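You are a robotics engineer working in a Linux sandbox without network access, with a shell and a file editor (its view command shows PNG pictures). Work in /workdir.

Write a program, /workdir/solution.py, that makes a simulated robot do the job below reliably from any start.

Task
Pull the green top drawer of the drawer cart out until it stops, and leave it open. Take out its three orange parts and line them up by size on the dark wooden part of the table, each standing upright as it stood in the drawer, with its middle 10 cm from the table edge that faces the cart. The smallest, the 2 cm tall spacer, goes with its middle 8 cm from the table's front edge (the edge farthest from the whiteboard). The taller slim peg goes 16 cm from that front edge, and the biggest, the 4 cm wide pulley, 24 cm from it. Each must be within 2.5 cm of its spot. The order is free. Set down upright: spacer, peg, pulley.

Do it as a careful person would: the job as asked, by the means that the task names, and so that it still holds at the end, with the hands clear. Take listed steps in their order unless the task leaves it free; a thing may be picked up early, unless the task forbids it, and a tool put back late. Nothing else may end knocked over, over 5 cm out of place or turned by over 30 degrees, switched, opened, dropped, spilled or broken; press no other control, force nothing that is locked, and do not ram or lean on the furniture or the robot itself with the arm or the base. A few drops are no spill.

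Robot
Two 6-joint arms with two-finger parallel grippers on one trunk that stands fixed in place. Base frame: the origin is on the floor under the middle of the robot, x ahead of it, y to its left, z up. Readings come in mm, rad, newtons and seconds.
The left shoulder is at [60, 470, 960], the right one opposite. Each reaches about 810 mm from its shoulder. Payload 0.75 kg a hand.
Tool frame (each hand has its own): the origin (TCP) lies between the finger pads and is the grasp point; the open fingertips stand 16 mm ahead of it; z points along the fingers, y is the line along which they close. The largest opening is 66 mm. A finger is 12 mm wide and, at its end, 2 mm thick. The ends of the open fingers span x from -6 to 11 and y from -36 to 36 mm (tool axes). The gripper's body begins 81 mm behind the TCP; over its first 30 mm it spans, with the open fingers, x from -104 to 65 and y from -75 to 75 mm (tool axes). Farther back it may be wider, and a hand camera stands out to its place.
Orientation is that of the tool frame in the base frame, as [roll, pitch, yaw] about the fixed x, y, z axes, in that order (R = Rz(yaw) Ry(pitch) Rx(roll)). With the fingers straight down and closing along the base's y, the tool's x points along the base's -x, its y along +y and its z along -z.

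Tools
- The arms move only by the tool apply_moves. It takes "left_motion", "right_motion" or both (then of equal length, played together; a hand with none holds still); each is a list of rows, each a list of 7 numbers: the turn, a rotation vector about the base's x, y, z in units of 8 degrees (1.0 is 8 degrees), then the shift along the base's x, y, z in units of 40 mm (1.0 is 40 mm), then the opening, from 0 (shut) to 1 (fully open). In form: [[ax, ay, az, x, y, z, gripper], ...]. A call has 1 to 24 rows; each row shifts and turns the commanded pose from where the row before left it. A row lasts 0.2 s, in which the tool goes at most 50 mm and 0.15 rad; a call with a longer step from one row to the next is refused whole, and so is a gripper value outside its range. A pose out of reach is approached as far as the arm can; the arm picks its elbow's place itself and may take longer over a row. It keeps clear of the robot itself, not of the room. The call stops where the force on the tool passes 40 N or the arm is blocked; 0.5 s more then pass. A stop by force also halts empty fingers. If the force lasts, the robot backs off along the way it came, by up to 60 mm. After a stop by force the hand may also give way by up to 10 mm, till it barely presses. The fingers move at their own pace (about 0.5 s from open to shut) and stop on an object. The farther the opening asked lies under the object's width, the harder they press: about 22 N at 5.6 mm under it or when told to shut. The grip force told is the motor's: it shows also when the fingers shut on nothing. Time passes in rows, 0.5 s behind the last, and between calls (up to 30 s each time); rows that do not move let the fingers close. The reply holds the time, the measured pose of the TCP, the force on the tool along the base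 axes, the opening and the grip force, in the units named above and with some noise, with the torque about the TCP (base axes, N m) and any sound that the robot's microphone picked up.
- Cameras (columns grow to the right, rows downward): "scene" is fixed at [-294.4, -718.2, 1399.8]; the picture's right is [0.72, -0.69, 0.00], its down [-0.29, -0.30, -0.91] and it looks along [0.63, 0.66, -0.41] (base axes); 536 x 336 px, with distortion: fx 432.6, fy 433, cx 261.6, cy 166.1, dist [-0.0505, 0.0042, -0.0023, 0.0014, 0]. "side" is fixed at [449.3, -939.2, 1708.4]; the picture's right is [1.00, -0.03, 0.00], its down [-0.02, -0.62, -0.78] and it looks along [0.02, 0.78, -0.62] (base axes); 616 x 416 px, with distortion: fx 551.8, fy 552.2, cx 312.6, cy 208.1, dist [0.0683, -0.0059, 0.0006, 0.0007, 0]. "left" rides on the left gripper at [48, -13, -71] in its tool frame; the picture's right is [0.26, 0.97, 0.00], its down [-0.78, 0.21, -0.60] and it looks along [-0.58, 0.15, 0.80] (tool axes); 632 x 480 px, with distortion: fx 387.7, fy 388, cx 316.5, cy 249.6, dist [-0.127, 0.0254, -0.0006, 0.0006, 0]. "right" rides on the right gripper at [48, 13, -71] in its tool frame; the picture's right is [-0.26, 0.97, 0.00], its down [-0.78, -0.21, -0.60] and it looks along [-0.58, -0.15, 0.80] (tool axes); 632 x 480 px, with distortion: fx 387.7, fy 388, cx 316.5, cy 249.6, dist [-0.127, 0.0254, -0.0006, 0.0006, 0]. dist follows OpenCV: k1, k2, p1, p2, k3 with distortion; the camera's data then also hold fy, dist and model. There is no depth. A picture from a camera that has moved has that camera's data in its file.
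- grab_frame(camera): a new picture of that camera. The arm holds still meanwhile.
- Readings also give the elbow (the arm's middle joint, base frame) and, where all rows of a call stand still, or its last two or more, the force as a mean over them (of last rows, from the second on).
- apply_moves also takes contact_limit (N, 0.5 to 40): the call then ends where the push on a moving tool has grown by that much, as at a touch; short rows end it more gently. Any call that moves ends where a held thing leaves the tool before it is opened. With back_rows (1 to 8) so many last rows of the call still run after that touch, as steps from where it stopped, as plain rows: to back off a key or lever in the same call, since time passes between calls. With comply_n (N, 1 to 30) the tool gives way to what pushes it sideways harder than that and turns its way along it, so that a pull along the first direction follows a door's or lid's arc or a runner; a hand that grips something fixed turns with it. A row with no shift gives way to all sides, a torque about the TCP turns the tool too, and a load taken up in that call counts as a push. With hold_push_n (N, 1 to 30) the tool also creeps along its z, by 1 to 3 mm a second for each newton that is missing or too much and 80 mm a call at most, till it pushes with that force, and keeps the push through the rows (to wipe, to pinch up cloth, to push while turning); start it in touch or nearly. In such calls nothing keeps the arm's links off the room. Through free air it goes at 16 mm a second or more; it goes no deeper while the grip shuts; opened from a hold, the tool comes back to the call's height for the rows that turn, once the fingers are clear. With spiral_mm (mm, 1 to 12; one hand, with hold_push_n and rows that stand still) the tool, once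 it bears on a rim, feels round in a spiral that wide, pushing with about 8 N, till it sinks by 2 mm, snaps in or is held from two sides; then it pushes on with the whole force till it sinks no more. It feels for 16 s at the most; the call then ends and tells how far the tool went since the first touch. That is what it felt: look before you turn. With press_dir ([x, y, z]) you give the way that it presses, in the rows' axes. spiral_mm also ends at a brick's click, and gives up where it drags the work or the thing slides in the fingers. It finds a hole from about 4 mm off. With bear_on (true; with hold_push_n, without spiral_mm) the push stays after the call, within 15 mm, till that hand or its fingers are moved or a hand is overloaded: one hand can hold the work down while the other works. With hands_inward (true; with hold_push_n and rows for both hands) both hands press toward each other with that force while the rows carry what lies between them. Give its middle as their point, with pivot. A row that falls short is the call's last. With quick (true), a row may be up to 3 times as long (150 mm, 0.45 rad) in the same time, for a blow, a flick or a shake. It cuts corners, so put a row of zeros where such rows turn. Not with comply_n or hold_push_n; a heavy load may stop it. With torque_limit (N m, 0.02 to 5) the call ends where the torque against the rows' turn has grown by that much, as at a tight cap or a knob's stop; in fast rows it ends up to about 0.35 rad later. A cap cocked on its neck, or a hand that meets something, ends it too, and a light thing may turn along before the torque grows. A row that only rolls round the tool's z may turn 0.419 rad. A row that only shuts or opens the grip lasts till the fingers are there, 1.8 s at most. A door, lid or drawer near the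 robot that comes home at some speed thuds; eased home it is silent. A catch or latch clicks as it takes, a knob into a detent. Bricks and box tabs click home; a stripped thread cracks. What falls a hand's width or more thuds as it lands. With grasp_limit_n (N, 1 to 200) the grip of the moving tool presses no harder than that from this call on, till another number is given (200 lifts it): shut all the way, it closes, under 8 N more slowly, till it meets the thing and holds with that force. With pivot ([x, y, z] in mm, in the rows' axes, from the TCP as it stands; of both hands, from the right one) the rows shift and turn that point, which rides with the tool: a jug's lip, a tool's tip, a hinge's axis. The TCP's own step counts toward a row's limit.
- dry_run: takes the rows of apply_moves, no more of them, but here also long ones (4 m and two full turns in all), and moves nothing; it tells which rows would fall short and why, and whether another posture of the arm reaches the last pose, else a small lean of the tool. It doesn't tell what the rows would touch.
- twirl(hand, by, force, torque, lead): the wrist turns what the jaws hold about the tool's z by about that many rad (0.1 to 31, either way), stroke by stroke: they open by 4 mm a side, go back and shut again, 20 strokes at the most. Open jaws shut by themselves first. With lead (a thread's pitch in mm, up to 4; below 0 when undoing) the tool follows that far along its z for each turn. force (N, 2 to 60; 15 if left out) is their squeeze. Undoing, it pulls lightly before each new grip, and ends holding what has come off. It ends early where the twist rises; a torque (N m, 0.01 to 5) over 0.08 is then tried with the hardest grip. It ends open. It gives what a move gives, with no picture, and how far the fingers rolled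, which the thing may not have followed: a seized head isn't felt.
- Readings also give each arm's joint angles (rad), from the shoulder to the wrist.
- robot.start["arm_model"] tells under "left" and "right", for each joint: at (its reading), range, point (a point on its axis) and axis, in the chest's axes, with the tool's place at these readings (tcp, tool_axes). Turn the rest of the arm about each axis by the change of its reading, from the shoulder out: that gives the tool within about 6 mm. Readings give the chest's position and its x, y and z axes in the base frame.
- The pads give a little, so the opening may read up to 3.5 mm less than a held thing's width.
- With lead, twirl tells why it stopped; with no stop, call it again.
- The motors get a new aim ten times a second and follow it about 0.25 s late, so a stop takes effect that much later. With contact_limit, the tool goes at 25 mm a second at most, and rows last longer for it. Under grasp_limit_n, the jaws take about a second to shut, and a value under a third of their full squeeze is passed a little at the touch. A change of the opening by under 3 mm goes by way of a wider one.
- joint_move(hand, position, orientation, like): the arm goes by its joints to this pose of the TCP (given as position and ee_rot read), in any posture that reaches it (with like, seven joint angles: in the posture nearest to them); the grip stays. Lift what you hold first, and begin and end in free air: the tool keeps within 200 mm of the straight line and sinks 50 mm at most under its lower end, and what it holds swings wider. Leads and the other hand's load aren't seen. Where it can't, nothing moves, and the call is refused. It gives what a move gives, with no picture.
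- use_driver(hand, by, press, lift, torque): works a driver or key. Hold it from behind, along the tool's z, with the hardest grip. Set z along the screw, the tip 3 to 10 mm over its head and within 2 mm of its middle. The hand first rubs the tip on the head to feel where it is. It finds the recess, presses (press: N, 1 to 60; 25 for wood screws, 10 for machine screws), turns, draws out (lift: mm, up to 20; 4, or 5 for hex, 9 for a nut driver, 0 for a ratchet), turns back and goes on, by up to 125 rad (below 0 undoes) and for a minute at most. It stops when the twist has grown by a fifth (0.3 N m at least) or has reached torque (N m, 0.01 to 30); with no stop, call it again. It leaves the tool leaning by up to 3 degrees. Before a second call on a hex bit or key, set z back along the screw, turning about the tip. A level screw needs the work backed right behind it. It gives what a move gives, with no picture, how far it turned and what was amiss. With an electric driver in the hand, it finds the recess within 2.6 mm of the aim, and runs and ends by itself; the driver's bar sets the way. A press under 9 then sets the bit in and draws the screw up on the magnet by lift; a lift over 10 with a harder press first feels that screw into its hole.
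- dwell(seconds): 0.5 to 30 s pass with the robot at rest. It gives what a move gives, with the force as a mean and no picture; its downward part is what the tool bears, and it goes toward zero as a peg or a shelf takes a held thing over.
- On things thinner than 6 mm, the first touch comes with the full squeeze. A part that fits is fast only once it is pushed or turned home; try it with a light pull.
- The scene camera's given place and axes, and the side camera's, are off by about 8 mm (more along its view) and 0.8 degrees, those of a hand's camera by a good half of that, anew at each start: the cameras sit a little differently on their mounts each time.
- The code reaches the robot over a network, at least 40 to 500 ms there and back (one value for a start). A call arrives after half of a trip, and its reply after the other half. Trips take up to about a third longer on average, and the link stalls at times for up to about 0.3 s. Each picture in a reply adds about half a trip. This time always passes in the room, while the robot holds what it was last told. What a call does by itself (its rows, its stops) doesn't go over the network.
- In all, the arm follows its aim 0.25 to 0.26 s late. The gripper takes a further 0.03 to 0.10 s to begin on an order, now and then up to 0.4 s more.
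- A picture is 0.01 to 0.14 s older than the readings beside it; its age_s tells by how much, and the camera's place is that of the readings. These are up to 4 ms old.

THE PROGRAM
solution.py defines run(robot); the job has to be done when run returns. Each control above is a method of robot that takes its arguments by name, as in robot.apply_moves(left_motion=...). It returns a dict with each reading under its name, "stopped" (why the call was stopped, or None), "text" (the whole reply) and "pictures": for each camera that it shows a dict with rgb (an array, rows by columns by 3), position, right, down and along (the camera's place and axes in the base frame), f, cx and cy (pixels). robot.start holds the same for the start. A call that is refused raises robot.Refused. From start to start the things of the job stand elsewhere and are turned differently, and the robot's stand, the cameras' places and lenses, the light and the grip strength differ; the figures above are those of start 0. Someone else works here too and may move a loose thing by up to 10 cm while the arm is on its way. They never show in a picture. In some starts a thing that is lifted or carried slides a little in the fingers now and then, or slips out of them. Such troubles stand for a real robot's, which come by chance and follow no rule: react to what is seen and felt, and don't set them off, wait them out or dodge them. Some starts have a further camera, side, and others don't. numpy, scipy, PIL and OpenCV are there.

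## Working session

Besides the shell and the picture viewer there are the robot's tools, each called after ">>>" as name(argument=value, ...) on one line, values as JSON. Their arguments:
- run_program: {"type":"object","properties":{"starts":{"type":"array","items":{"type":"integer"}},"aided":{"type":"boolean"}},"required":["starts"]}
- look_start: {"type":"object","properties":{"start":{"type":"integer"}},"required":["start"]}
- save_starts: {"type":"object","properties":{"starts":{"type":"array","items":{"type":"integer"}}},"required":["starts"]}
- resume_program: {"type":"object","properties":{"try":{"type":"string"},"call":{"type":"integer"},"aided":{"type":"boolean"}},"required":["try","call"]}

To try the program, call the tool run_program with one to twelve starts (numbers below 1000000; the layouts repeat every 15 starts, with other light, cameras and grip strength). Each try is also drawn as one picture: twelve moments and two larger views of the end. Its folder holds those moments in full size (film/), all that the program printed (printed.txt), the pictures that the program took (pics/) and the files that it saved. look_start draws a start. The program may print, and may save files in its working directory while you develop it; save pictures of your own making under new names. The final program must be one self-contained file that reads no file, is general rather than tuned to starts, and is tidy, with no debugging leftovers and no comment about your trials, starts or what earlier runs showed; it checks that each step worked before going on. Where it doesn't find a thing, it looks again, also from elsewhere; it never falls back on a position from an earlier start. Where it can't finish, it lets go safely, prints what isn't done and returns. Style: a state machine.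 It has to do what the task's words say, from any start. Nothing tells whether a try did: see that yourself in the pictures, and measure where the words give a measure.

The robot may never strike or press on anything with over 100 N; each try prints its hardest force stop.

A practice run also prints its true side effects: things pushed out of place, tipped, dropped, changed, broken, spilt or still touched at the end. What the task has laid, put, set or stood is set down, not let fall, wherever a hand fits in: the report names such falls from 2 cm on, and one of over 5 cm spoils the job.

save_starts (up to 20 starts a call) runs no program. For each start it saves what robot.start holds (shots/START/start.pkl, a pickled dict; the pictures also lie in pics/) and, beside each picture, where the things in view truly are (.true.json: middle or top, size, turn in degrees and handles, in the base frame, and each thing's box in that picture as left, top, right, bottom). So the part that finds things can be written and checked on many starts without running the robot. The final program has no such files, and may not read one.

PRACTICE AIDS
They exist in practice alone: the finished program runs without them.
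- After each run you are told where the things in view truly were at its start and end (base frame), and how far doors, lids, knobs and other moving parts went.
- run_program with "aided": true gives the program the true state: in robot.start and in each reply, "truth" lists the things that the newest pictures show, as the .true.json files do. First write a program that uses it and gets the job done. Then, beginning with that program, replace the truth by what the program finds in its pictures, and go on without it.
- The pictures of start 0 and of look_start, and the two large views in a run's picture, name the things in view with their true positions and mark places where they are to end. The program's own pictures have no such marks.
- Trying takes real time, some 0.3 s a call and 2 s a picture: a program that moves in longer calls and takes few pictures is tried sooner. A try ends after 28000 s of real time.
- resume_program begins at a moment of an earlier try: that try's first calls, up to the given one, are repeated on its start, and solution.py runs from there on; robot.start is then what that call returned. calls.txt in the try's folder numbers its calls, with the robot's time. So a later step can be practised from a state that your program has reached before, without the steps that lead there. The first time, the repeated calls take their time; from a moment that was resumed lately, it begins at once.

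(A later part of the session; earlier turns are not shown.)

```bash
cd /workdir && cat src/g_job.py
```

```text
# ---------------------------------------------------------------------------- the job

State = enum.Enum("State", "PARK CALIBRATE GRIP_HANDLE PULL SEARCH_DRAWER SEARCH_TABLE CHOOSE "
                           "TAKE CARRY SET_DOWN RECOVER WITHDRAW REPORT END")

# Views: the hand's place, its lean and its heading (degrees).
ROOM_VIEWS = [(400, -260, 1020, 0, 0), (450, -380, 980, 15, 25), (480, -250, 960, 25, 0),
              (490, -200, 990, 0, -30), (420, -100, 1000, 15, -40), (330, -20, 1000, 5, -30),
              (300, 80, 980, 20, -10), (330, 60, 960, 15, -85), (240, -50, 1000, 0, 20),
              (230, -200, 1050, 0, 40), (330, -250, 1020, -5, 85), (400, -150, 960, 5, 130),
              (450, -200, 980, 20, 100), (430, -120, 950, 30, 50), (350, -330, 1100, 20, 30)]
DRAWER_VIEWS = [(75, 50, 140, 8, -65), (50, 0, 165, -3, 15), (130, -65, 140, 5, 105)]  # drawer's frame
TABLE_VIEWS = [(160, -45, 215, 12, 110), (45, 20, 200, 5, 55), (-20, 95, 180, 15, 5)]  # table's frame
LEFT_REST, RIGHT_REST = np.array([330.0, 400.0, 1080.0]), np.array([330.0, -240.0, 1060.0])
SURE, LIKELY = 0.85, 0.7  # ratings from which a part counts as found, and as seen where it is expected
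ON_SPOT = 12.0  # how far from its spot a part may stand, as measured
MOST_RECOVERIES, MOST_TAKES = 14, 22


class Job:
    """The state machine: each state has a method of its name, which returns the next state."""

    def __init__(self, robot):
        self.robot, self.arm = robot, Arm(robot, "right")
        self.room = self.planner = None
        self.drawer_stop = None  # the drawer's frame once it has been pulled to its stop
        self.part = self.hold = self.held = None  # the part at hand, the next hold, its stance in the hand
        self.visits = Counter()

    def run(self):
        state = State.PARK
        while state is not State.END:
            self.visits[state] += 1
            try:
                state = getattr(self, state.name.lower())()
            except (Trouble, self.robot.Refused) as trouble:
                print(f"{state.name}: {trouble}")
                if state is State.WITHDRAW:
                    state = State.REPORT
                elif self.visits[State.RECOVER] >= MOST_RECOVERIES or self.visits[State.CALIBRATE] > 4:
                    state = State.WITHDRAW
                else:
                    state = State.RECOVER

    # ---- helpers

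    def _view_pose(self, place, lean, heading):
        """The hand's pose for a view: another one after each recovery, and always within reach."""
        swerve = (0, 1, -1)[self.visits[State.RECOVER] % 3]
        place = place + swerve * np.array([-15.0, 15.0, 0.0])
        bearing = self.arm.chain.bearing(place)
        axes = hand_axes(bearing, lean, heading + 12 * swerve - bearing)
        reach = place - WRIST_LENGTH * axes[:, 2] - self.arm.chain.shoulder
        return place - unit(reach) * max(np.linalg.norm(reach) - 575, 0), axes

    def _travel(self, place, axes):
        points = hand_points(round(self.arm.opening))
        if self.held:
            points = np.r_[points, part_edges(self.part, self.held, np.array([0, 1e3, 0]))[0][0]]
        joints = self.arm.joints + self.arm.calibration.joint_offsets
        self.arm.go(place, axes, via=self.planner.route(joints, place, axes, points), within=12)

    def _look_from(self, frame, views):
        self.arm.grip(FULL_OPENING)
        shots = []
        for *place, lean, heading in views:
            self._travel(*self._view_pose(frame.to_base(place), lean, heading))
            shots.append(self.arm.look())
        return shots

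    def _find(self, parts, match):
        """Note where the shots show the parts; tells whether they show any."""
        found = False
        for part in parts:
            stance, rating = match.seek(part)
            if rating >= SURE:
                self.room.stances[part], found = stance, True
                match.blank(part, stance)
        return found

    def _close_up(self, shot, stance):
        """A match on a shot of the part at hand, with the other parts left out."""
        match = PartMatch([shot], self.room.ground_at(stance.centre))
        for part, known in self.room.stances.items():
            if part is not self.part:
                match.blank(part, known)
        return match

    def _confirm(self, match, stance):
        """The stance of the part at hand, corrected across the line of sight."""
        sight = unit(stance.centre - match.shots[0].place)
        across = unit(np.cross(sight, match.shots[0].axes[:, 1]))
        stance, rating = match.settle(self.part, stance, [across, np.cross(across, sight)], [])
        if rating < LIKELY:
            raise Trouble(f"the {self.part.name} is not where it is expected")
        return stance

    def _others_moved(self, match, stance):
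        match.blank(self.part, stance)
        return self._find([part for part in PARTS if part is not self.part], match)

    def _holding(self):
        self.arm.rest()
        return self.held is not None and self.arm.opening > self.part.radius

    def _back_out(self):
        """Rise above the drawer's rim: straight up with a part, else with the fingers loosened."""
        tcp, tool = self.arm.pose()
        if self._holding():
            self.arm.go(np.r_[tcp[:2], max(tcp[2], self.room.travel_height)], within=15, speed=60)
            return
        self.held = None
        self.arm.grip(max(self.arm.asked_opening, min(self.arm.opening + 8, FULL_OPENING)))
        if self.room and tcp[2] < self.room.travel_height - 10:
            top, hover = self.room.approach(tcp, tool)
            straddling = self.room.part_gaps(tcp[None]).min() < 10 or self.drawer_stop is None
            via = [(hover, tool)] if straddling else []
            self.arm.go(top if straddling else np.r_[tcp[:2], top[2]], via=via, within=15, speed=60)

    # ---- states

    def park(self):
        Arm(self.robot, "left").go(LEFT_REST, within=30)
        return State.CALIBRATE

    def calibrate(self):
        calibration = self.arm.calibration
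        calibration.forget_shots()
        self.arm.grip(FULL_OPENING)
        for number, (*place, lean, heading) in enumerate(ROOM_VIEWS):
            pose = self._view_pose(np.array(place), lean, heading)
            if self.room and number == 0:
                self._travel(*pose)
            self.arm.go(*pose, within=15)
            calibration.add(self.arm.look())
        if calibration.solve() < 300:
            raise Trouble("the pictures share too few landmarks")
        drawer = find_drawer(calibration.shots)
        table = drawer and find_table(calibration.shots, drawer)
        if not table:
            raise Trouble("the pictures do not show the green drawer and the table's corner")
        self.room = Room(drawer, table)
        self.planner = Planner(self.arm.chain, self.room)
        return State.GRIP_HANDLE

    def grip_handle(self):
        """Pinch the handle between a finger in front of it and one behind the drawer's wall."""
        arm, room = self.arm, self.room

        def pinch(back):
            return room.drawer.origin + axes @ (0, 17.5, -2 - back)

        for lean in (28, 32, 36, 40):
            axes = hand_axes(np.degrees(room.drawer.yaw), lean, 90)
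            joints = arm.chain.posture(pinch(0), axes)
            if joints is not None and joints[2] > 0.7:
                break
        self._travel(pinch(90), axes)
        arm.go(pinch(70), axes, within=4)
        match = EdgeMatch(arm.calibration.shots[:5] + [arm.look()] * 3)
        room.drawer = match.refine(room.drawer, drawer_edges(0))
        arm.grip(46)
        arm.go(pinch(35), axes, within=2, speed=50)
        arm.go(pinch(0), axes, within=1.5, speed=30)
        arm.grip(0)
        if not 19 < arm.opening < 33:
            raise Trouble("the fingers have not caught the handle")
        return State.PULL

    def pull(self):
        """Pull gently until the drawer twice in a row does not come any farther."""
        arm, drawer = self.arm, self.room.drawer
        start, axes = arm.pose()
        outward, travel, stalls = -drawer.axes[:, 0], 0.0, 0
        arm.follow([(start + 10 * outward, axes)], 20)
        while stalls < 2:
            before = travel
            arm.follow([(start + (travel + 50) * outward, axes)], 15, contact_limit=7 + 3 * stalls)
            travel = (arm.pose()[0] - start) @ outward
            stalls = stalls + 1 if travel < before + 2 else 0
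            self.room.drawer = Frame(drawer.origin + travel * outward, drawer.yaw)
            if arm.opening < 15 or travel > 330:
                raise Trouble("the handle has left the fingers")
        arm.grip(46)
        arm.go(arm.pose()[0] - 70 * axes[:, 2], axes)
        self.drawer_stop = self.room.drawer
        return State.SEARCH_DRAWER

    def search_drawer(self):
        room, edges = self.room, drawer_edges(250)
        shots = self._look_from(room.drawer, DRAWER_VIEWS)
        match = EdgeMatch(shots)
        room.drawer = match.refine(room.drawer, edges)
        front = match.clarity(room.drawer.to_base(drawer_edges(0))).mean()
        self.debug = front, self.drawer_stop.to_local(room.drawer.origin)
        if front < 0.3 or self.drawer_stop.to_local(room.drawer.origin)[0] > 7:
            self.drawer_stop = None
            raise Trouble("the drawer is not at its stop")
        ground = room.drawer_ground()
        room.forget(ground)
        self._find(PARTS, PartMatch(shots, ground))
        in_drawer = [part for part, stance in room.stances.items() if ground.covers(stance.centre)]
        return State.CHOOSE if in_drawer and len(room.stances) == len(PARTS) else State.SEARCH_TABLE

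    def search_table(self):
        room, ground = self.room, self.room.table_ground()
        match = PartMatch(self._look_from(room.table, TABLE_VIEWS), ground)
        room.forget(ground)
        self._find([part for part in PARTS if part not in room.stances], match)
        return State.CHOOSE

    def choose(self):
        """Choose the next part: the biggest that can be taken with ease, else the easiest."""
        waiting = [part for part in PARTS if self.room.miss(part) > ON_SPOT]
        if not waiting or self.visits[State.TAKE] >= MOST_TAKES:
            return State.WITHDRAW
        self.hold = NO_HOLD
        for part in waiting:
            if part in self.room.stances and self.hold.cost > 12:
                hold = self.planner.grasp(part)
                if hold.cost < self.hold.cost:
                    self.part, self.hold = part, hold
        if self.hold is NO_HOLD:
            raise Trouble("cannot find or reach the " + " and the ".join(part.name for part in waiting))
        return State.TAKE

    def take(self):
        arm, room, part = self.arm, self.room, self.part
        _, place, axes, opening = self.hold
        top, hover = room.approach(place, axes)
        self._travel(top, axes)
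        arm.grip(opening)
        arm.go(hover, axes, within=4, speed=70)
        match = self._close_up(arm.look(), room.stances[part])
        stance = self._confirm(match, room.stances[part])
        shift = stance.centre - room.stances[part].centre
        if np.linalg.norm(shift) > min(4 + self.visits[State.RECOVER], 8) or self._others_moved(match, stance):
            raise Trouble("a part has moved")
        arm.go(place + shift - 20 * axes[:, 2], axes, within=2.5, speed=40)
        arm.go(place + shift, axes, within=1.5, speed=30)
        arm.grip(0)
        if abs(arm.opening + 1.5 - grip_width(part, stance.axis @ axes)) > 4:
            raise Trouble(f"the fingers have not caught the {part.name}")
        held = stance.to_tool(*arm.pose())
        self.held = held._replace(centre=held.centre * (1, 0, 1))
        del room.stances[part]
        arm.go(np.r_[place[:2] + shift[:2], room.travel_height], axes, within=12, speed=70)
        return State.CARRY

    def carry(self):
        """Bring the part over its place, and look how it sits in the fingers by then."""
        self.hold = self.planner.release(self.part, self.held)
        top, hover = self.room.approach(self.hold.place, self.hold.axes)
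        self._travel(top, self.hold.axes)
        self.arm.go(hover, self.hold.axes, speed=80)
        if not self._holding():
            raise Trouble(f"the {self.part.name} has left the fingers")
        shot = self.arm.look()
        self.held = PartMatch([shot], self.room.table_ground()).in_hand(self.part, self.held)
        stance = self.held.from_tool(*shot.tool)
        self._others_moved(self._close_up(shot, stance), stance)
        self.hold = self.planner.release(self.part, self.held, self.hold.axes)
        return State.SET_DOWN

    def set_down(self):
        arm, room = self.arm, self.room
        _, place, axes, opening = self.hold
        top, hover = room.approach(place, axes)
        tcp, tool = arm.pose()
        if np.linalg.norm(hover - tcp) > 30 or np.linalg.norm(turn_between(tool, axes)) > 0.35:
            self._back_out()
            self._travel(top, axes)
            arm.go(hover, axes, speed=80)
        arm.go(place + 18 * UP, axes, within=4, speed=50)
        arm.touch_down(place, axes)
        if not self._holding():
            raise Trouble(f"the {self.part.name} has left the fingers")
        room.stances[self.part] = self.held.from_tool(*arm.pose()).at_rest(self.part, room.table.origin[2])
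        self.held = None
        arm.grip(opening)
        arm.go(hover, axes, speed=50)
        stance = room.stances[self.part]
        room.stances[self.part] = self._confirm(self._close_up(arm.look(), stance), stance)
        arm.go(top, axes, within=12)
        return State.SEARCH_DRAWER if room.miss(self.part) <= ON_SPOT else State.SEARCH_TABLE

    def recover(self):
        self._back_out()
        if self.held:
            return State.CARRY
        if self.drawer_stop is None:
            return State.CALIBRATE
        self.room.stances.clear()
        return State.SEARCH_DRAWER

    def withdraw(self):
        """Put a part that is still held down in the drawer, and take the hand clear."""
        self._back_out()
        if self.held:
            room, axes = self.room, hand_axes(0, 0)
            places = room.drawer.to_base(lattice((80, -50, DRAWER_FLOOR + 25), (160, 50, DRAWER_FLOOR + 25), 20))
            place = max(places, key=lambda each: room.gaps(each + hand_points(FULL_OPENING) @ axes.T).min())
            self._travel(room.approach(place, axes)[0], axes)
            self.arm.touch_down(place, axes)
            self.held = None
            self._back_out()
        if self.room:
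            self._travel(RIGHT_REST, hand_axes(0, 0))
        return State.REPORT

    def report(self):
        undone = [] if self.drawer_stop else ["the drawer is not pulled out to its stop"]
        undone += [f"the {part.name} is not seen standing on its spot" for part in PARTS
                   if not self.room or self.room.miss(part) > ON_SPOT]
        print("Not done: " + "; ".join(undone) + "." if undone else "Done.")
        return State.END


def run(robot):
    Job(robot).run()
```

```bash
cd /workdir && cat src/f_plan.py src/e_arm.py
```

```text
# ---------------------------------------------------------------------------- planning

Hold = namedtuple("Hold", "cost place axes opening")  # the hand's pose at a part, and how far it opens
NO_HOLD = Hold(np.inf, None, None, None)
HOVER = 50.0  # how far behind a hold the hand stops to look
RIGHTING_LEAN = -40  # degrees; a lying part that is taken so stands up when the hand swings over


def cheapest(holds):
    return min(holds, key=lambda hold: hold.cost, default=NO_HOLD)


@functools.lru_cache(maxsize=None)
def hand_points(opening):
    """Points of the fingers, their rail, both camera housings and the wrist, in the tool frame."""
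    points = [lattice((-20, -77, -106), (20, 77, -76), 16), lattice((41, -1, -95), (69, 27, -67), 14),
              lattice((-113, -27, -148), (-55, 27, -99), 18), lattice((-32, -32, -235), (32, 32, -110), 32)]
    for side in (-1, 1):
        tip, root, mount = finger_corners(side, opening).reshape(3, 2, 2, 3)
        edges = np.r_[np.linspace(tip, root, 10), np.linspace(root, mount, 3)[1:]]
        points.append(np.linspace(edges[:, 0], edges[:, 1], 5).reshape(-1, 3))
    return np.concatenate(points)


class Room:
    """What the hand has to keep clear of once the drawer is open."""
    PLATFORM = [((-500, -900, 0), (210, 900, 835))]
    CART = [((-8, -138, -99), (6, 138, 0)), ((-25, -50, -99), (0, 50, 0)),  # front wall, handle
            ((-8, 124, -99), (300, 138, 0)), ((-8, -138, -99), (300, -124, 0)),  # side walls
            ((-8, -138, -900), (300, 138, DRAWER_FLOOR - 6)), ((252, -175, -900), (700, 175, 24)),  # floor, body
            ((266, -175, 0), (700, 175, 50)), ((320, -900, 0), (700, 175, 900))]  # load, all beyond
    TABLE = [((0, 0, -900), (1000, 1200, -6)), ((345, 0, 0), (1000, 1200, 40))]  # top, clutter

    def __init__(self, drawer, table):
        self.drawer, self.table, self.stances = drawer, table, {}
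        self.travel_height = drawer.origin[2] + 50

    def drawer_ground(self):
        return Ground(self.drawer, (0, -DRAWER_HALF_WIDTH), (300, DRAWER_HALF_WIDTH), DRAWER_FLOOR)

    def table_ground(self):
        return Ground(self.table, (0, 0), (345, 420), 0)

    def ground_at(self, place):
        return self.drawer_ground() if self.drawer_ground().covers(place) else self.table_ground()

    def forget(self, ground):
        self.stances = {part: stance for part, stance in self.stances.items() if not ground.covers(stance.centre)}

    def gaps(self, points, ignored=None):
        """How near the points come to each obstacle."""
        points, gaps = points.reshape(-1, 3), []
        for local, boxes in ((points, self.PLATFORM), (self.drawer.to_local(points), self.CART),
                             (self.table.to_local(points), self.TABLE)):
            for low, high in boxes:
                outside = local - np.clip(local, low, high)
                gaps.append(np.sqrt(np.einsum("ij,ij->i", outside, outside).min()))
        return np.r_[gaps, self.part_gaps(points, ignored)]

    def part_gaps(self, points, ignored=None):
        gaps = [np.inf]
        for part, (centre, axis) in self.stances.items():
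            if part is not ignored:
                along = (points - centre) @ axis
                across = np.linalg.norm(points - centre - along[:, None] * axis, axis=1)
                gaps.append(np.hypot(np.maximum(np.abs(along) - part.height / 2, 0),
                                     np.maximum(across - part.radius, 0)).min())
        return np.array(gaps)

    def approach(self, place, axes):
        """The way to a hold: a place above the drawer's rim, and the place below that to look from."""
        hover = place - HOVER * axes[:, 2]
        return np.r_[hover[:2], max(hover[2], self.travel_height)], hover

    def miss(self, part):
        """How far a part stands from its spot; infinite if it lies or has not been found."""
        stance = self.stances.get(part)
        if stance is None or not stance.standing:
            return np.inf
        return np.linalg.norm(self.table.to_local(stance.centre)[:2] - part.spot)


class Planner:
    """Chooses how to take a part, how to set it down and which way to go between."""
    SPARE_SPOTS = [(50, 55), (120, 50), (190, 50), (45, 150), (115, 150)]
    LEANS = (RIGHTING_LEAN, -30, -15, 0, 12, 22, 30, 37, 43, 49)
    PAD_POINTS = [((2.5, 0, 3), 0), ((-0.5, 0, 10), 5), ((5.5, 0, 10), 5)]  # for the part's middle, with cost
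    FINGER_PLAYS = [(20, 0), (12, 1)]  # how much wider than the part the fingers open, with cost
    DETOUR_COST = 40

    def __init__(self, chain, room):
        self.chain, self.room = chain, room
        self.favoured = None  # tool axes that a release should keep near to

    def _strain(self, joints):
        """Cost of a posture: it grows as elbow or wrist straighten, and is infinite near a limit."""
        if joints is None or np.abs(joints - self.chain.limits.T).min() < 0.05:
            return np.inf
        elbow, forearm_roll, bend, roll = joints[2:]
        if elbow < 0.4 or bend < 0.25:
            return np.inf
        return (0.66 / elbow) ** 4 + (0.5 / bend) ** 2 + (bend / 1.6) ** 8 + 0.2 * forearm_roll ** 2 + (roll / 2.5) ** 4

    def _best(self, holds):
        """The cheapest of the holds, once nearness to obstacles and strain are added to their cost."""
        best = NO_HOLD
        for cost, place, axes, opening in sorted(holds, key=lambda hold: hold.cost):
            if cost >= best.cost:
                break
            top, hover = self.room.approach(place, axes)
            way = np.r_[np.linspace(place, hover, 4), [top]]
            gaps = self.room.gaps(way[:, None] + hand_points(opening) @ axes.T)
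            cost += ((9 / gaps) ** 2).sum() if gaps.min() > 1.5 else np.inf
            for each in (place, top):
                cost += self._strain(self.chain.posture(each, axes)) / 2 if cost < best.cost else np.inf
            best = cheapest([best, Hold(cost, place, axes, opening)])
        return best

    def _grasps(self, part, stance, headings, lean):
        """Holds on a part from the given directions, with the fingertips above what it rests on."""
        floor = stance.centre[2] - (part.height / 2 if stance.standing else part.radius)
        for heading in headings:
            axes = hand_axes(heading, lean)
            width = grip_width(part, stance.axis @ axes)
            eye = stance.centre + axes @ (CAMERA_SEAT - (0, 0, HOVER))
            hidden = self.room.gaps(np.linspace(eye, stance.centre, 30), part).min() < 2
            for (on_pad, shallow), (play, tight) in itertools.product(self.PAD_POINTS, self.FINGER_PLAYS):
                place = stance.centre - axes @ on_pad
                place[2] = max(place[2], floor + 3 - (finger_corners(1, 0) @ axes[2]).min())
                yield Hold(shallow + tight + 4 * hidden + (lean / 40) ** 2, place, axes, width + play)

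    def _releases(self, part, held, spot, up, rise, cost=0.0):
        """Holds that set a held part on the table, with a direction of the tool frame pointing up."""
        ahead = unit(np.cross((0, 1, 0), up))
        centre = self.room.table.to_base((*spot, rise))
        if self.room.part_gaps(centre[None]).min() < np.hypot(part.radius, part.height / 2):
            return
        for heading in np.radians(np.arange(0, 360, 12)):
            axes = turn(heading * UP) @ [ahead, np.cross(up, ahead), up]
            place = centre - axes @ held.centre
            if np.linalg.norm(place - WRIST_LENGTH * axes[:, 2] - self.chain.shoulder) < 600:
                swing = 0.0 if self.favoured is None else np.linalg.norm(turn_between(self.favoured, axes))
                yield Hold(cost + 2 * swing, place, axes, grip_width(part, held.axis) + 16)

    def _stand(self, part, held, spot):
        """The best way to stand a held part on a spot; from a slight tilt it rights itself."""
        return self._best(hold for tilt in (0, -0.1, 0.1, -0.2, 0.2) for hold in self._releases(
            part, held, spot, turn((0, tilt, 0)) @ held.axis,
            part.height / 2 * np.cos(tilt) + part.radius * np.sin(abs(tilt)), 30 * abs(tilt)))

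    def _lay(self, part, held, spot):
        """The best way to lay a held part on a spot so that it can be stood up from there."""
        holds = []
        for hold in self._releases(part, held, spot, unit(held.axis * held.axis[2] - UP), part.radius):
            stance = held.from_tool(hold.place, hold.axes)
            righting = self._best(self._grasps(part, stance, [heading_of(stance.axis)], RIGHTING_LEAN))
            holds.append(hold._replace(cost=righting.cost))
        return self._best(holds)

    def _destinations(self, part):
        """Where a part may go, best first: to its spot, or to a spare one for a better grasp."""
        spare = self.SPARE_SPOTS
        return (self._stand, [part.spot]), (self._stand, spare), (self._lay, [part.spot, *spare])

    def release(self, part, held, favoured=None):
        """The hold in which to let go of a part, given its stance in the tool frame."""
        self.favoured = favoured
        for way, spots in self._destinations(part):
            hold = cheapest(way(part, held, spot) for spot in spots)
            if hold.cost < np.inf:
                return hold
        raise Trouble(f"there is no way to set the {part.name} down")

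    def grasp(self, part):
        """The hold in which to take a part; its cost includes that of setting the part down."""
        stance, self.favoured = self.room.stances[part], None
        groups = [np.arange(0, 360, 15)] if stance.standing else heading_of(stance.axis) + np.c_[0:360:90]
        grasps = [self._best(self._grasps(part, stance, headings, lean))
                  for headings in groups for lean in self.LEANS]
        best = NO_HOLD
        del self.room.stances[part]
        for detours, (way, spots) in enumerate(self._destinations(part)[:2 if stance.standing else 3]):
            for grasp, spot in itertools.product(sorted(grasps, key=lambda hold: hold.cost), spots):
                cost = grasp.cost + self.DETOUR_COST * detours
                if cost < best.cost:
                    held = stance.to_tool(grasp.place, grasp.axes)
                    best = cheapest([best, grasp._replace(cost=cost + way(part, held, spot).cost)])
        self.room.stances[part] = stance
        return best

    def route(self, joints, place, axes, points):
        """Poses that lead from a posture to a pose in free air and keep the tool's points clear."""
        start, goal = self.chain.forward(joints)[0], self.chain.posture(place, axes)
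        if goal is None:
            raise Trouble("a pose is out of the arm's reach")
        for straightness in (1.0, 0.5, 0.0):
            poses = []
            for share in np.linspace(0, 1, 11)[1:-1]:
                between = joints + share * (goal - joints)
                tcp, tool = self.chain.forward(between)
                tcp += straightness * (start + share * (place - start) - tcp)
                while self.room.gaps(tcp + points @ tool.T).min() < 14 and tcp[2] < 1200:
                    tcp[2] += 8
                between = self.chain.inverse(tcp, tool, between)
                if between is None or between[2] < 0.33 or between[4] < 0.12:
                    break
                poses.append((tcp, tool))
            else:
                return poses
        raise Trouble("there is no clear way for the hand")


# ---------------------------------------------------------------------------- motion

class Arm:
    """Moves one hand along straight lines, making up for joint offsets and joint friction."""
    FRICTION_LAG = np.radians([0.05, 0.9, 0.35, 0.12, 0.18, 0.1])  # by which a joint trails its aim

    def __init__(self, robot, side):
        self.robot, self.side = robot, side
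        self.chain = Chain(robot.start, side)
        self.calibration = Calibration(self.chain)
        self.lag = np.zeros(6)
        self.asked_opening = FULL_OPENING
        self._read(robot.start)

    def _read(self, reply):
        place = np.array(reply[self.side + "_position"], float)
        axes = Rotation.from_euler("xyz", reply[self.side + "_ee_rot"]).as_matrix()
        rough = np.array(reply[self.side + "_joint angles"], float)[ARM_JOINTS]
        fine = self.chain.inverse(place, axes, rough)
        self.joints = rough if fine is None else fine
        self.opening = reply[self.side + "_opening"]
        self.force = np.array(reply[self.side + "_wrist_force"], float)
        self.stopped = reply["stopped"]

    def pose(self):
        return self.chain.forward(self.joints + self.calibration.joint_offsets)

    def _play(self, steps, **options):
        """Send steps (turn, shift) as rows; tells whether they all ran."""
        grip = float(np.clip(self.asked_opening / FULL_OPENING, 0, 1))
        rows = [[*map(float, np.degrees(step[:3]) / 8), *map(float, step[3:] / 40), grip] for step in steps]
        for batch in np.array_split(np.arange(len(rows)), -(-len(rows) // 24)):
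            motion = {self.side + "_motion": [rows[index] for index in batch]}
            self._read(self.robot.apply_moves(**motion, **options))
            if self.stopped:
                self.lag[:] = 0
                return False
        return True

    def follow(self, poses, speed=120.0, **options):
        """Go through the poses once, at a speed in mm/s; tells whether nothing stopped the arm."""
        offsets = self.calibration.joint_offsets
        joints, lag, steps = self.joints + offsets, self.lag, []
        place, axes = self.pose()
        aim = self.chain.forward(self.joints + lag)
        for goal, goal_axes in poses:
            shift, swing = goal - place, turn_between(axes, goal_axes)
            count = int(max(np.linalg.norm(shift), 220 * np.linalg.norm(swing)) / (0.2 * speed)) + 1
            for share in np.arange(1, count + 1) / count:
                onward = self.chain.inverse(place + share * shift, turn(share * swing) @ axes, joints)
                if onward is None:
                    raise Trouble("the way leads out of the arm's reach")
                lag = np.clip(lag + 12 * (onward - joints), -self.FRICTION_LAG, self.FRICTION_LAG)
                joints, last, aim = onward, aim, self.chain.forward(onward - offsets + lag)
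                step = np.r_[turn_between(last[1], aim[1]), aim[0] - last[0]]
                pieces = int(max(np.linalg.norm(step[:3]) / 0.14, np.linalg.norm(step[3:]) / 45)) + 1
                steps += [step / pieces] * pieces
            place, axes = goal, goal_axes
        self.lag = lag
        return self._play(steps, **options)

    def go(self, place, axes=None, via=(), within=6.0, speed=120.0):
        """Go to a pose and correct until the readings are that near to it."""
        axes = self.pose()[1] if axes is None else axes
        for _ in range(7):
            if not self.follow([*via, (place, axes)], speed):
                raise Trouble(f"the arm was stopped: {self.stopped}")
            via = ()
            tcp, tool = self.pose()
            miss = max(np.linalg.norm(place - tcp), 80 * np.linalg.norm(turn_between(tool, axes)))
            if miss <= within:
                return
        if miss > within + 3:
            raise Trouble(f"the hand stays {miss:.0f} mm off its aim")

    def touch_down(self, place, axes):
        """Sink over a place until something bears the hand, then take the pressure off again."""
        height, pressed = self.pose()[0][2], 0.0
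        while pressed < 6:
            if height < place[2] - 20:
                raise Trouble("nothing bears the hand where the table should be")
            step = max(height - place[2] - 4, 4.0)
            self.follow([(np.r_[place[:2], height - step], axes)], 15)
            sunk = height - self.pose()[0][2]
            height, pressed = height - sunk, max(pressed + step - sunk - 0.5, 0.0)
        self._play([np.r_[0, 0, 0, pressed * UP]])

    def grip(self, opening, **options):
        self.asked_opening = opening
        self._play([np.zeros(6)] * 2, **options)

    def rest(self):
        """Wait until the arm has stopped creeping."""
        for _ in range(5):
            before = self.joints
            self._read(self.robot.dwell(seconds=0.5))
            if np.abs(self.joints - before).max() < 0.006:
                break

    def look(self):
        self.rest()
        picture = self.robot.grab_frame(camera=self.side)["pictures"][self.side]
        return self.calibration.locate(Shot(picture, self.joints, self.opening))
```

```bash
cd /workdir && cat src/a_head.py src/d_parts.py
```

```text
"""Open the cart's green drawer and line its three orange parts up on the table.

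The right arm does the work.  It first calibrates its joints and its hand camera from
overlapping pictures of the room; every place below is in that calibrated base frame.
Units: mm, N, s; angles in rad unless a name or comment says degrees.
"""
import enum
import functools
import itertools
from collections import Counter, namedtuple

import cv2
import numpy as np
from scipy.ndimage import map_coordinates
from scipy.optimize import minimize
from scipy.sparse import coo_matrix
from scipy.sparse.csgraph import connected_components
from scipy.spatial import ConvexHull
from scipy.spatial.transform import Rotation

UP = np.array([0.0, 0.0, 1.0])
FULL_OPENING = 66.0
WRIST_LENGTH = 200.0
CAMERA_SEAT = np.array([48.0, 13.0, -71.0])  # in the tool frame
ARM_JOINTS = [0, 1, 3, 4, 5, 6]  # the readings hold one more joint, which never turns


class Trouble(Exception):
    """A step did not work; the state machine decides how to go on."""


# ---------------------------------------------------------------------------- geometry

def turn(rotvec):
    return cv2.Rodrigues(np.asarray(rotvec, float))[0]


def turn_between(start, end):
    return Rotation.from_matrix(end @ start.T).as_rotvec()


def unit(vectors):
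    return vectors / np.linalg.norm(vectors, axis=-1, keepdims=True)


def heading_of(direction):
    return np.degrees(np.arctan2(direction[1], direction[0]))


def hand_axes(heading, lean, roll=0.0):
    """Tool axes with the fingers leaning from straight down toward a heading (degrees)."""
    axes = Rotation.from_euler("ZYZ", [heading, -lean, roll], degrees=True).as_matrix()
    return axes @ np.diag([-1.0, 1.0, -1.0])


def corners(xs, ys, zs):
    return np.array(list(itertools.product(xs, ys, zs)), float)


def lattice(low, high, spacing):
    """Points that fill a box."""
    counts = np.ceil(np.subtract(high, low) / spacing - 1e-6).astype(int) + 1
    return corners(*map(np.linspace, low, high, counts))


class Frame:
    """A level frame on a piece of furniture."""

    def __init__(self, origin, yaw):
        self.origin, self.yaw = np.array(origin, float), yaw
        self.axes = turn(yaw * UP)

    def to_base(self, points):
        return self.origin + np.asarray(points, float) @ self.axes.T

    def to_local(self, points):
        return (points - self.origin) @ self.axes


class Chain:
    """Kinematics of one arm."""

    def __init__(self, start, side):
        model = start["arm_model"][side]
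        chest, chest_axes = np.array(start["chest position"]), np.array(start["chest axes"])
        self.rest = np.array(model["at"])[ARM_JOINTS]
        self.limits = np.array(model["range"])[ARM_JOINTS]
        self.points = chest + np.array(model["point"])[ARM_JOINTS] @ chest_axes
        self.spindles = unit(np.array(model["axis"])[ARM_JOINTS] @ chest_axes)
        self.tcp = chest + np.array(model["tcp"]) @ chest_axes
        self.tool = Rotation.from_matrix((np.array(model["tool_axes"]) @ chest_axes).T).as_matrix()
        self.shoulder = self.points[1]

    def _unfold(self, joints):
        axes, shift, points, spindles = np.eye(3), np.zeros(3), [], []
        for point, spindle, angle in zip(self.points, self.spindles, joints - self.rest):
            points.append(axes @ point + shift)
            spindles.append(axes @ spindle)
            axes = axes @ turn(spindle * angle)
            shift = points[-1] - axes @ point
        return axes @ self.tcp + shift, axes @ self.tool, np.array(points), np.array(spindles)

    def forward(self, joints):
        return self._unfold(joints)[:2]

    def inverse(self, place, axes, joints):
        """Joint angles for a tool pose, sought from the given ones; None if there are none."""
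        for _ in range(40):
            tcp, tool, points, spindles = self._unfold(joints)
            miss = np.r_[place - tcp, 200 * turn_between(tool, axes)]
            if np.linalg.norm(miss) < 0.02:
                return joints
            slopes = np.c_[np.cross(spindles, tcp - points), 200 * spindles]
            step = slopes @ np.linalg.solve(slopes.T @ slopes + 9 * np.eye(6), miss)
            joints = joints + step * min(1.0, 0.4 / np.abs(step).max())
            joints = np.clip(joints, *self.limits.T)
        return None

    def posture(self, place, axes):
        """Joint angles for a tool pose with the elbow up and the wrist bent down, or None."""
        arm = [np.radians(self.bearing(place - WRIST_LENGTH * axes[:, 2])), 0.4, 1.4]
        wrist = self.forward(np.r_[arm, 0, 0, 0])[1].T @ axes
        rolls = np.arctan2(wrist[1, 2], wrist[0, 2]), np.arctan2(wrist[2, 1], -wrist[2, 0])
        guess = np.r_[arm, rolls[0], np.arccos(wrist[2, 2]), rolls[1]]
        return self.inverse(place, axes, np.clip(guess, *self.limits.T))

    def bearing(self, place):
        """Heading of a place as seen from the shoulder (degrees)."""
        return heading_of(place - self.shoulder)


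def finger_corners(side, opening):
    """Corners of one finger in the tool frame."""
    points = np.r_[corners((-3.5, 9), (0, 3), (16,)), corners((-26, 31), (2, 25), (-48,)),
                   corners((-18, 22), (2, 25), (-76,))]
    points[:, 1] = side * (points[:, 1] + opening / 2)
    return points


# ---------------------------------------------------------------------------- parts

# Each part is a cylinder with a bevel round its top; its spot is in the table's frame.
Part = namedtuple("Part", "name radius height bevel spot")
PARTS = (Part("pulley", 21.0, 45.0, 0.0, (240.0, 100.0)),
         Part("peg", 11.0, 45.0, 3.0, (160.0, 100.0)),
         Part("spacer", 6.75, 20.0, 0.0, (80.0, 100.0)))


class Stance(namedtuple("Stance", "centre axis")):
    """Where a part's middle is and which way its top points."""

    @property
    def standing(self):
        return self.axis[2] > 0.7

    def to_tool(self, tcp, tool):
        return Stance((self.centre - tcp) @ tool, self.axis @ tool)

    def from_tool(self, tcp, tool):
        return Stance(tcp + self.centre @ tool.T, self.axis @ tool.T)

    def at_rest(self, part, level):
        """The stance into which the part settles when it is let go on a level."""
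        if self.standing:
            return Stance(np.r_[(self.centre - part.height / 2 * self.axis)[:2], level + part.height / 2], UP)
        return Stance(np.r_[self.centre[:2], level + part.radius], unit(self.axis * (1, 1, 0)))


def grip_width(part, axis):
    """How wide a part is between the fingers, given its axis in the tool frame."""
    return part.height if abs(axis[1]) > 0.7 else 2 * part.radius


def part_edges(part, stances, eye):
    """What an eye sees of a part in each stance: the closed outline, and the near edge of the near end."""
    centres, axes = (np.reshape(each, (-1, 1, 3)) for each in stances)
    along = ((eye - centres) * axes).sum(2, keepdims=True)
    toward = eye - centres - along * axes + 1e-6
    graze = np.arccos(np.minimum(part.radius / np.linalg.norm(toward, axis=2, keepdims=True), 1))
    front, flank = unit(toward), np.cross(axes, unit(toward))

    def arc(end, far):
        angles = graze + (2 * np.pi * far - 2 * graze) * np.linspace(0, 1, 15)[:, None]
        spokes = np.cos(angles) * front + np.sin(angles) * flank
        edge = centres + end * part.height / 2 * axes + part.radius * spokes
        bevel_seen = ((eye - edge) * (spokes + axes)).sum(2, keepdims=True) > 0
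        return edge - part.bevel * (end > 0) * np.where(bevel_seen == far, axes, spokes)

    top, foot = arc(1, along > part.height / 2), arc(-1, along < -part.height / 2)[:, ::-1]
    outline = np.concatenate([top, np.linspace(top[:, -1], foot[:, 0], 8, axis=1)[:, 1:-1],
                              foot, np.linspace(foot[:, -1], top[:, 0], 8, axis=1)[:, 1:]], axis=1)
    return outline, arc(np.sign(along), False)


class Ground:
    """A level rectangle on which parts rest, with walls up to the level of its frame."""

    def __init__(self, frame, low, high, level):
        self.frame, self.low, self.high = frame, np.array(low), np.array(high)
        self.floor = frame.to_base(lattice((*low, level), (*high, level), 3))

    def covers(self, points):
        flat = self.frame.to_local(points)[..., :2]
        return ((flat > self.low) & (flat < self.high)).all(-1)

    def window(self, shot):
        """Mask of the shot's pixels that look on this ground."""
        rows, columns = shot.rgb.shape[:2]
        grid = np.stack(np.meshgrid(np.arange(1.5, columns, 4), np.arange(1.5, rows, 4)), -1)
        inside = self.covers(shot.on_level(grid, min(self.frame.origin[2], shot.place[2] - 1)))
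        return cv2.resize(inside.reshape(grid.shape[:2]).astype(np.float32), (columns, rows))


class PartMatch(EdgeMatch):
    """Finds parts over a ground by laying their edges on one or more shots."""

    def __init__(self, shots, ground):
        super().__init__(shots)
        self.ground, self.orange = ground, []
        for shot, free in zip(shots, self.free):
            free *= ground.window(shot)
            red, green, blue = np.moveaxis(cv2.GaussianBlur(shot.rgb, (0, 0), 1).astype(np.float32), -1, 0)
            redness = (red - green) / (red + 12)
            usual = np.percentile(redness[free > 0.5], 40) if free.max() > 0.5 else 1.0
            self.orange.append(np.clip((redness - np.clip(usual + 0.1, 0, 0.3)) / 0.14, 0, 1) * (green > 0.9 * blue))

    def _across(self, index, curves, centres):
        """For the pieces of curves in one shot: weight, sharpness, and the fall in orange to the outside."""
        shot, image, orange = self.shots[index], self.images[index], self.orange[index]
        pixels = shot.project(curves)
        middles, pieces = (pixels[:, 1:] + pixels[:, :-1]) / 2, np.diff(pixels, axis=1) + 1e-6
        outward = unit(pieces)[..., ::-1] * (1, -1)
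        outward *= self.blur * np.sign((outward * (middles - shot.project(centres)[:, None])).sum(2, keepdims=True))
        inner, outer = (cv2.remap(image, (middles + side).astype(np.float32), None, cv2.INTER_LINEAR)
                        for side in (-outward, outward))
        step, lengths = np.linalg.norm(inner - outer, axis=2), np.linalg.norm(pieces, axis=2)
        return (sample(self.free[index], middles) * lengths / lengths.sum(1, keepdims=True), step / (step + 2),
                sample(orange, middles - 1.5 * outward) - sample(orange, middles + 1.5 * outward))

    def rate(self, part, stances):
        """For each stance: about 1 where the edges are sharp, with orange inside and none outside."""
        total, seen = 0.0, 0.0
        for index, shot in enumerate(self.shots):
            outline, near_edge = part_edges(part, stances, shot.place)
            weights, sharpness, fall = self._across(index, outline, stances.centre)
            total, seen = total + (weights * (sharpness + fall / 2)).sum(1), seen + weights.sum(1)
            weights, sharpness, _ = self._across(index, near_edge, stances.centre)
            total = total + 0.25 * (weights * sharpness).sum(1)
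        return total / np.maximum(seen + 0.05, 0.5 * len(self.shots))

    def settle(self, part, stance, shifts, turns):
        """The best stance near the given one, moved along the shifts and about the turns, and its rating."""
        moves = np.array([[*shift, 0, 0, 0] for shift in shifts] + [[0, 0, 0, *about] for about in turns])
        moves = np.array(list(itertools.product((0, -1, 1), repeat=len(moves)))) @ moves
        for blur, stride in ((4.0, 2.0), (2.0, 1.0), (2.0, 0.4)):
            self.focus(blur)
            for _ in range(8):
                swings = np.cross(moves[:, 3:], stance.axis) * 2 * stride / part.height
                trials = Stance(stance.centre + stride * moves[:, :3], unit(stance.axis + swings))
                ratings = self.rate(part, trials)
                stance = Stance(*(each[ratings.argmax()] for each in trials))
                if ratings.argmax() == 0:
                    break
        return stance, ratings.max()

    def seek(self, part):
        """The best stance, standing or lying, anywhere on the ground, and its rating."""
        lying = [turn(angle * UP)[0] for angle in np.radians(np.arange(0, 180, 15))]
        smears = [cv2.blur(orange * free, (15, 15)) for orange, free in zip(self.orange, self.free)]
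        results = [(None, 0.0)]
        for axes, height in (([UP], part.height / 2), (lying, part.radius)):
            centres = self.ground.floor + height * UP
            orange = sum(sample(smear, shot.project(centres)) for shot, smear in zip(self.shots, smears))
            centres = centres[orange > max(0.4 * orange.max(), 0.2)]
            if len(centres):
                ratings = np.array([self.rate(part, Stance(centres, axis)) for axis in axes])
                which, where = np.unravel_index(ratings.argmax(), ratings.shape)
                for axis, turns in [(UP, [])] if len(axes) == 1 else [(axes[which], [UP]), (-axes[which], [UP])]:
                    stance, rating = self.settle(part, Stance(centres[where], axis), np.eye(3), turns)
                    afloat = stance.centre[2] - centres[where, 2]
                    results.append((stance._replace(centre=stance.centre - afloat / 2 * UP),
                                    rating - 0.03 * max(abs(afloat) - 4, 0)))
        return max(results, key=lambda result: result[1])

    def in_hand(self, part, held):
        """A held part's stance in the tool frame: the one it had, unless another fits clearly better."""
        pose = self.shots[0].tool
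        self.free = [np.pad(np.ones_like(self.free[0][4:-4, 4:-4]), 4)]
        slides = lattice((-20, -1.2, -20), (20, 1.2, 20), (2, 0.1, 2))
        turned = Rotation.from_rotvec(slides * (0, 1, 0)).apply(held.axis)
        trials = Stance(held.centre + slides * (1, 0, 1), turned).from_tool(*pose)
        self.focus(5.0)
        ratings = self.rate(part, trials) - np.linalg.norm(slides / (200, 8, 200), axis=1)
        (level, plain), (tilted, better) = (
            self.settle(part, Stance(*(each[best] for each in trials)), pose[1].T[::2], turns)
            for best, turns in (((ratings - 9 * np.abs(slides[:, 1])).argmax(), []),
                                (ratings.argmax(), pose[1].T[1:2])))
        return (tilted if better > plain + 0.08 else level).to_tool(*pose)

    def blank(self, part, stance):
        """Leave a known part's pixels out of all further ratings."""
        for shot, free in zip(self.shots, self.free):
            pixels = shot.project(part_edges(part, stance, shot.place)[0]).round().astype(np.int32)
            if pixels.min() > -500:
                cv2.fillPoly(free, pixels, 0)
                cv2.polylines(free, pixels, True, 0, 11)
```

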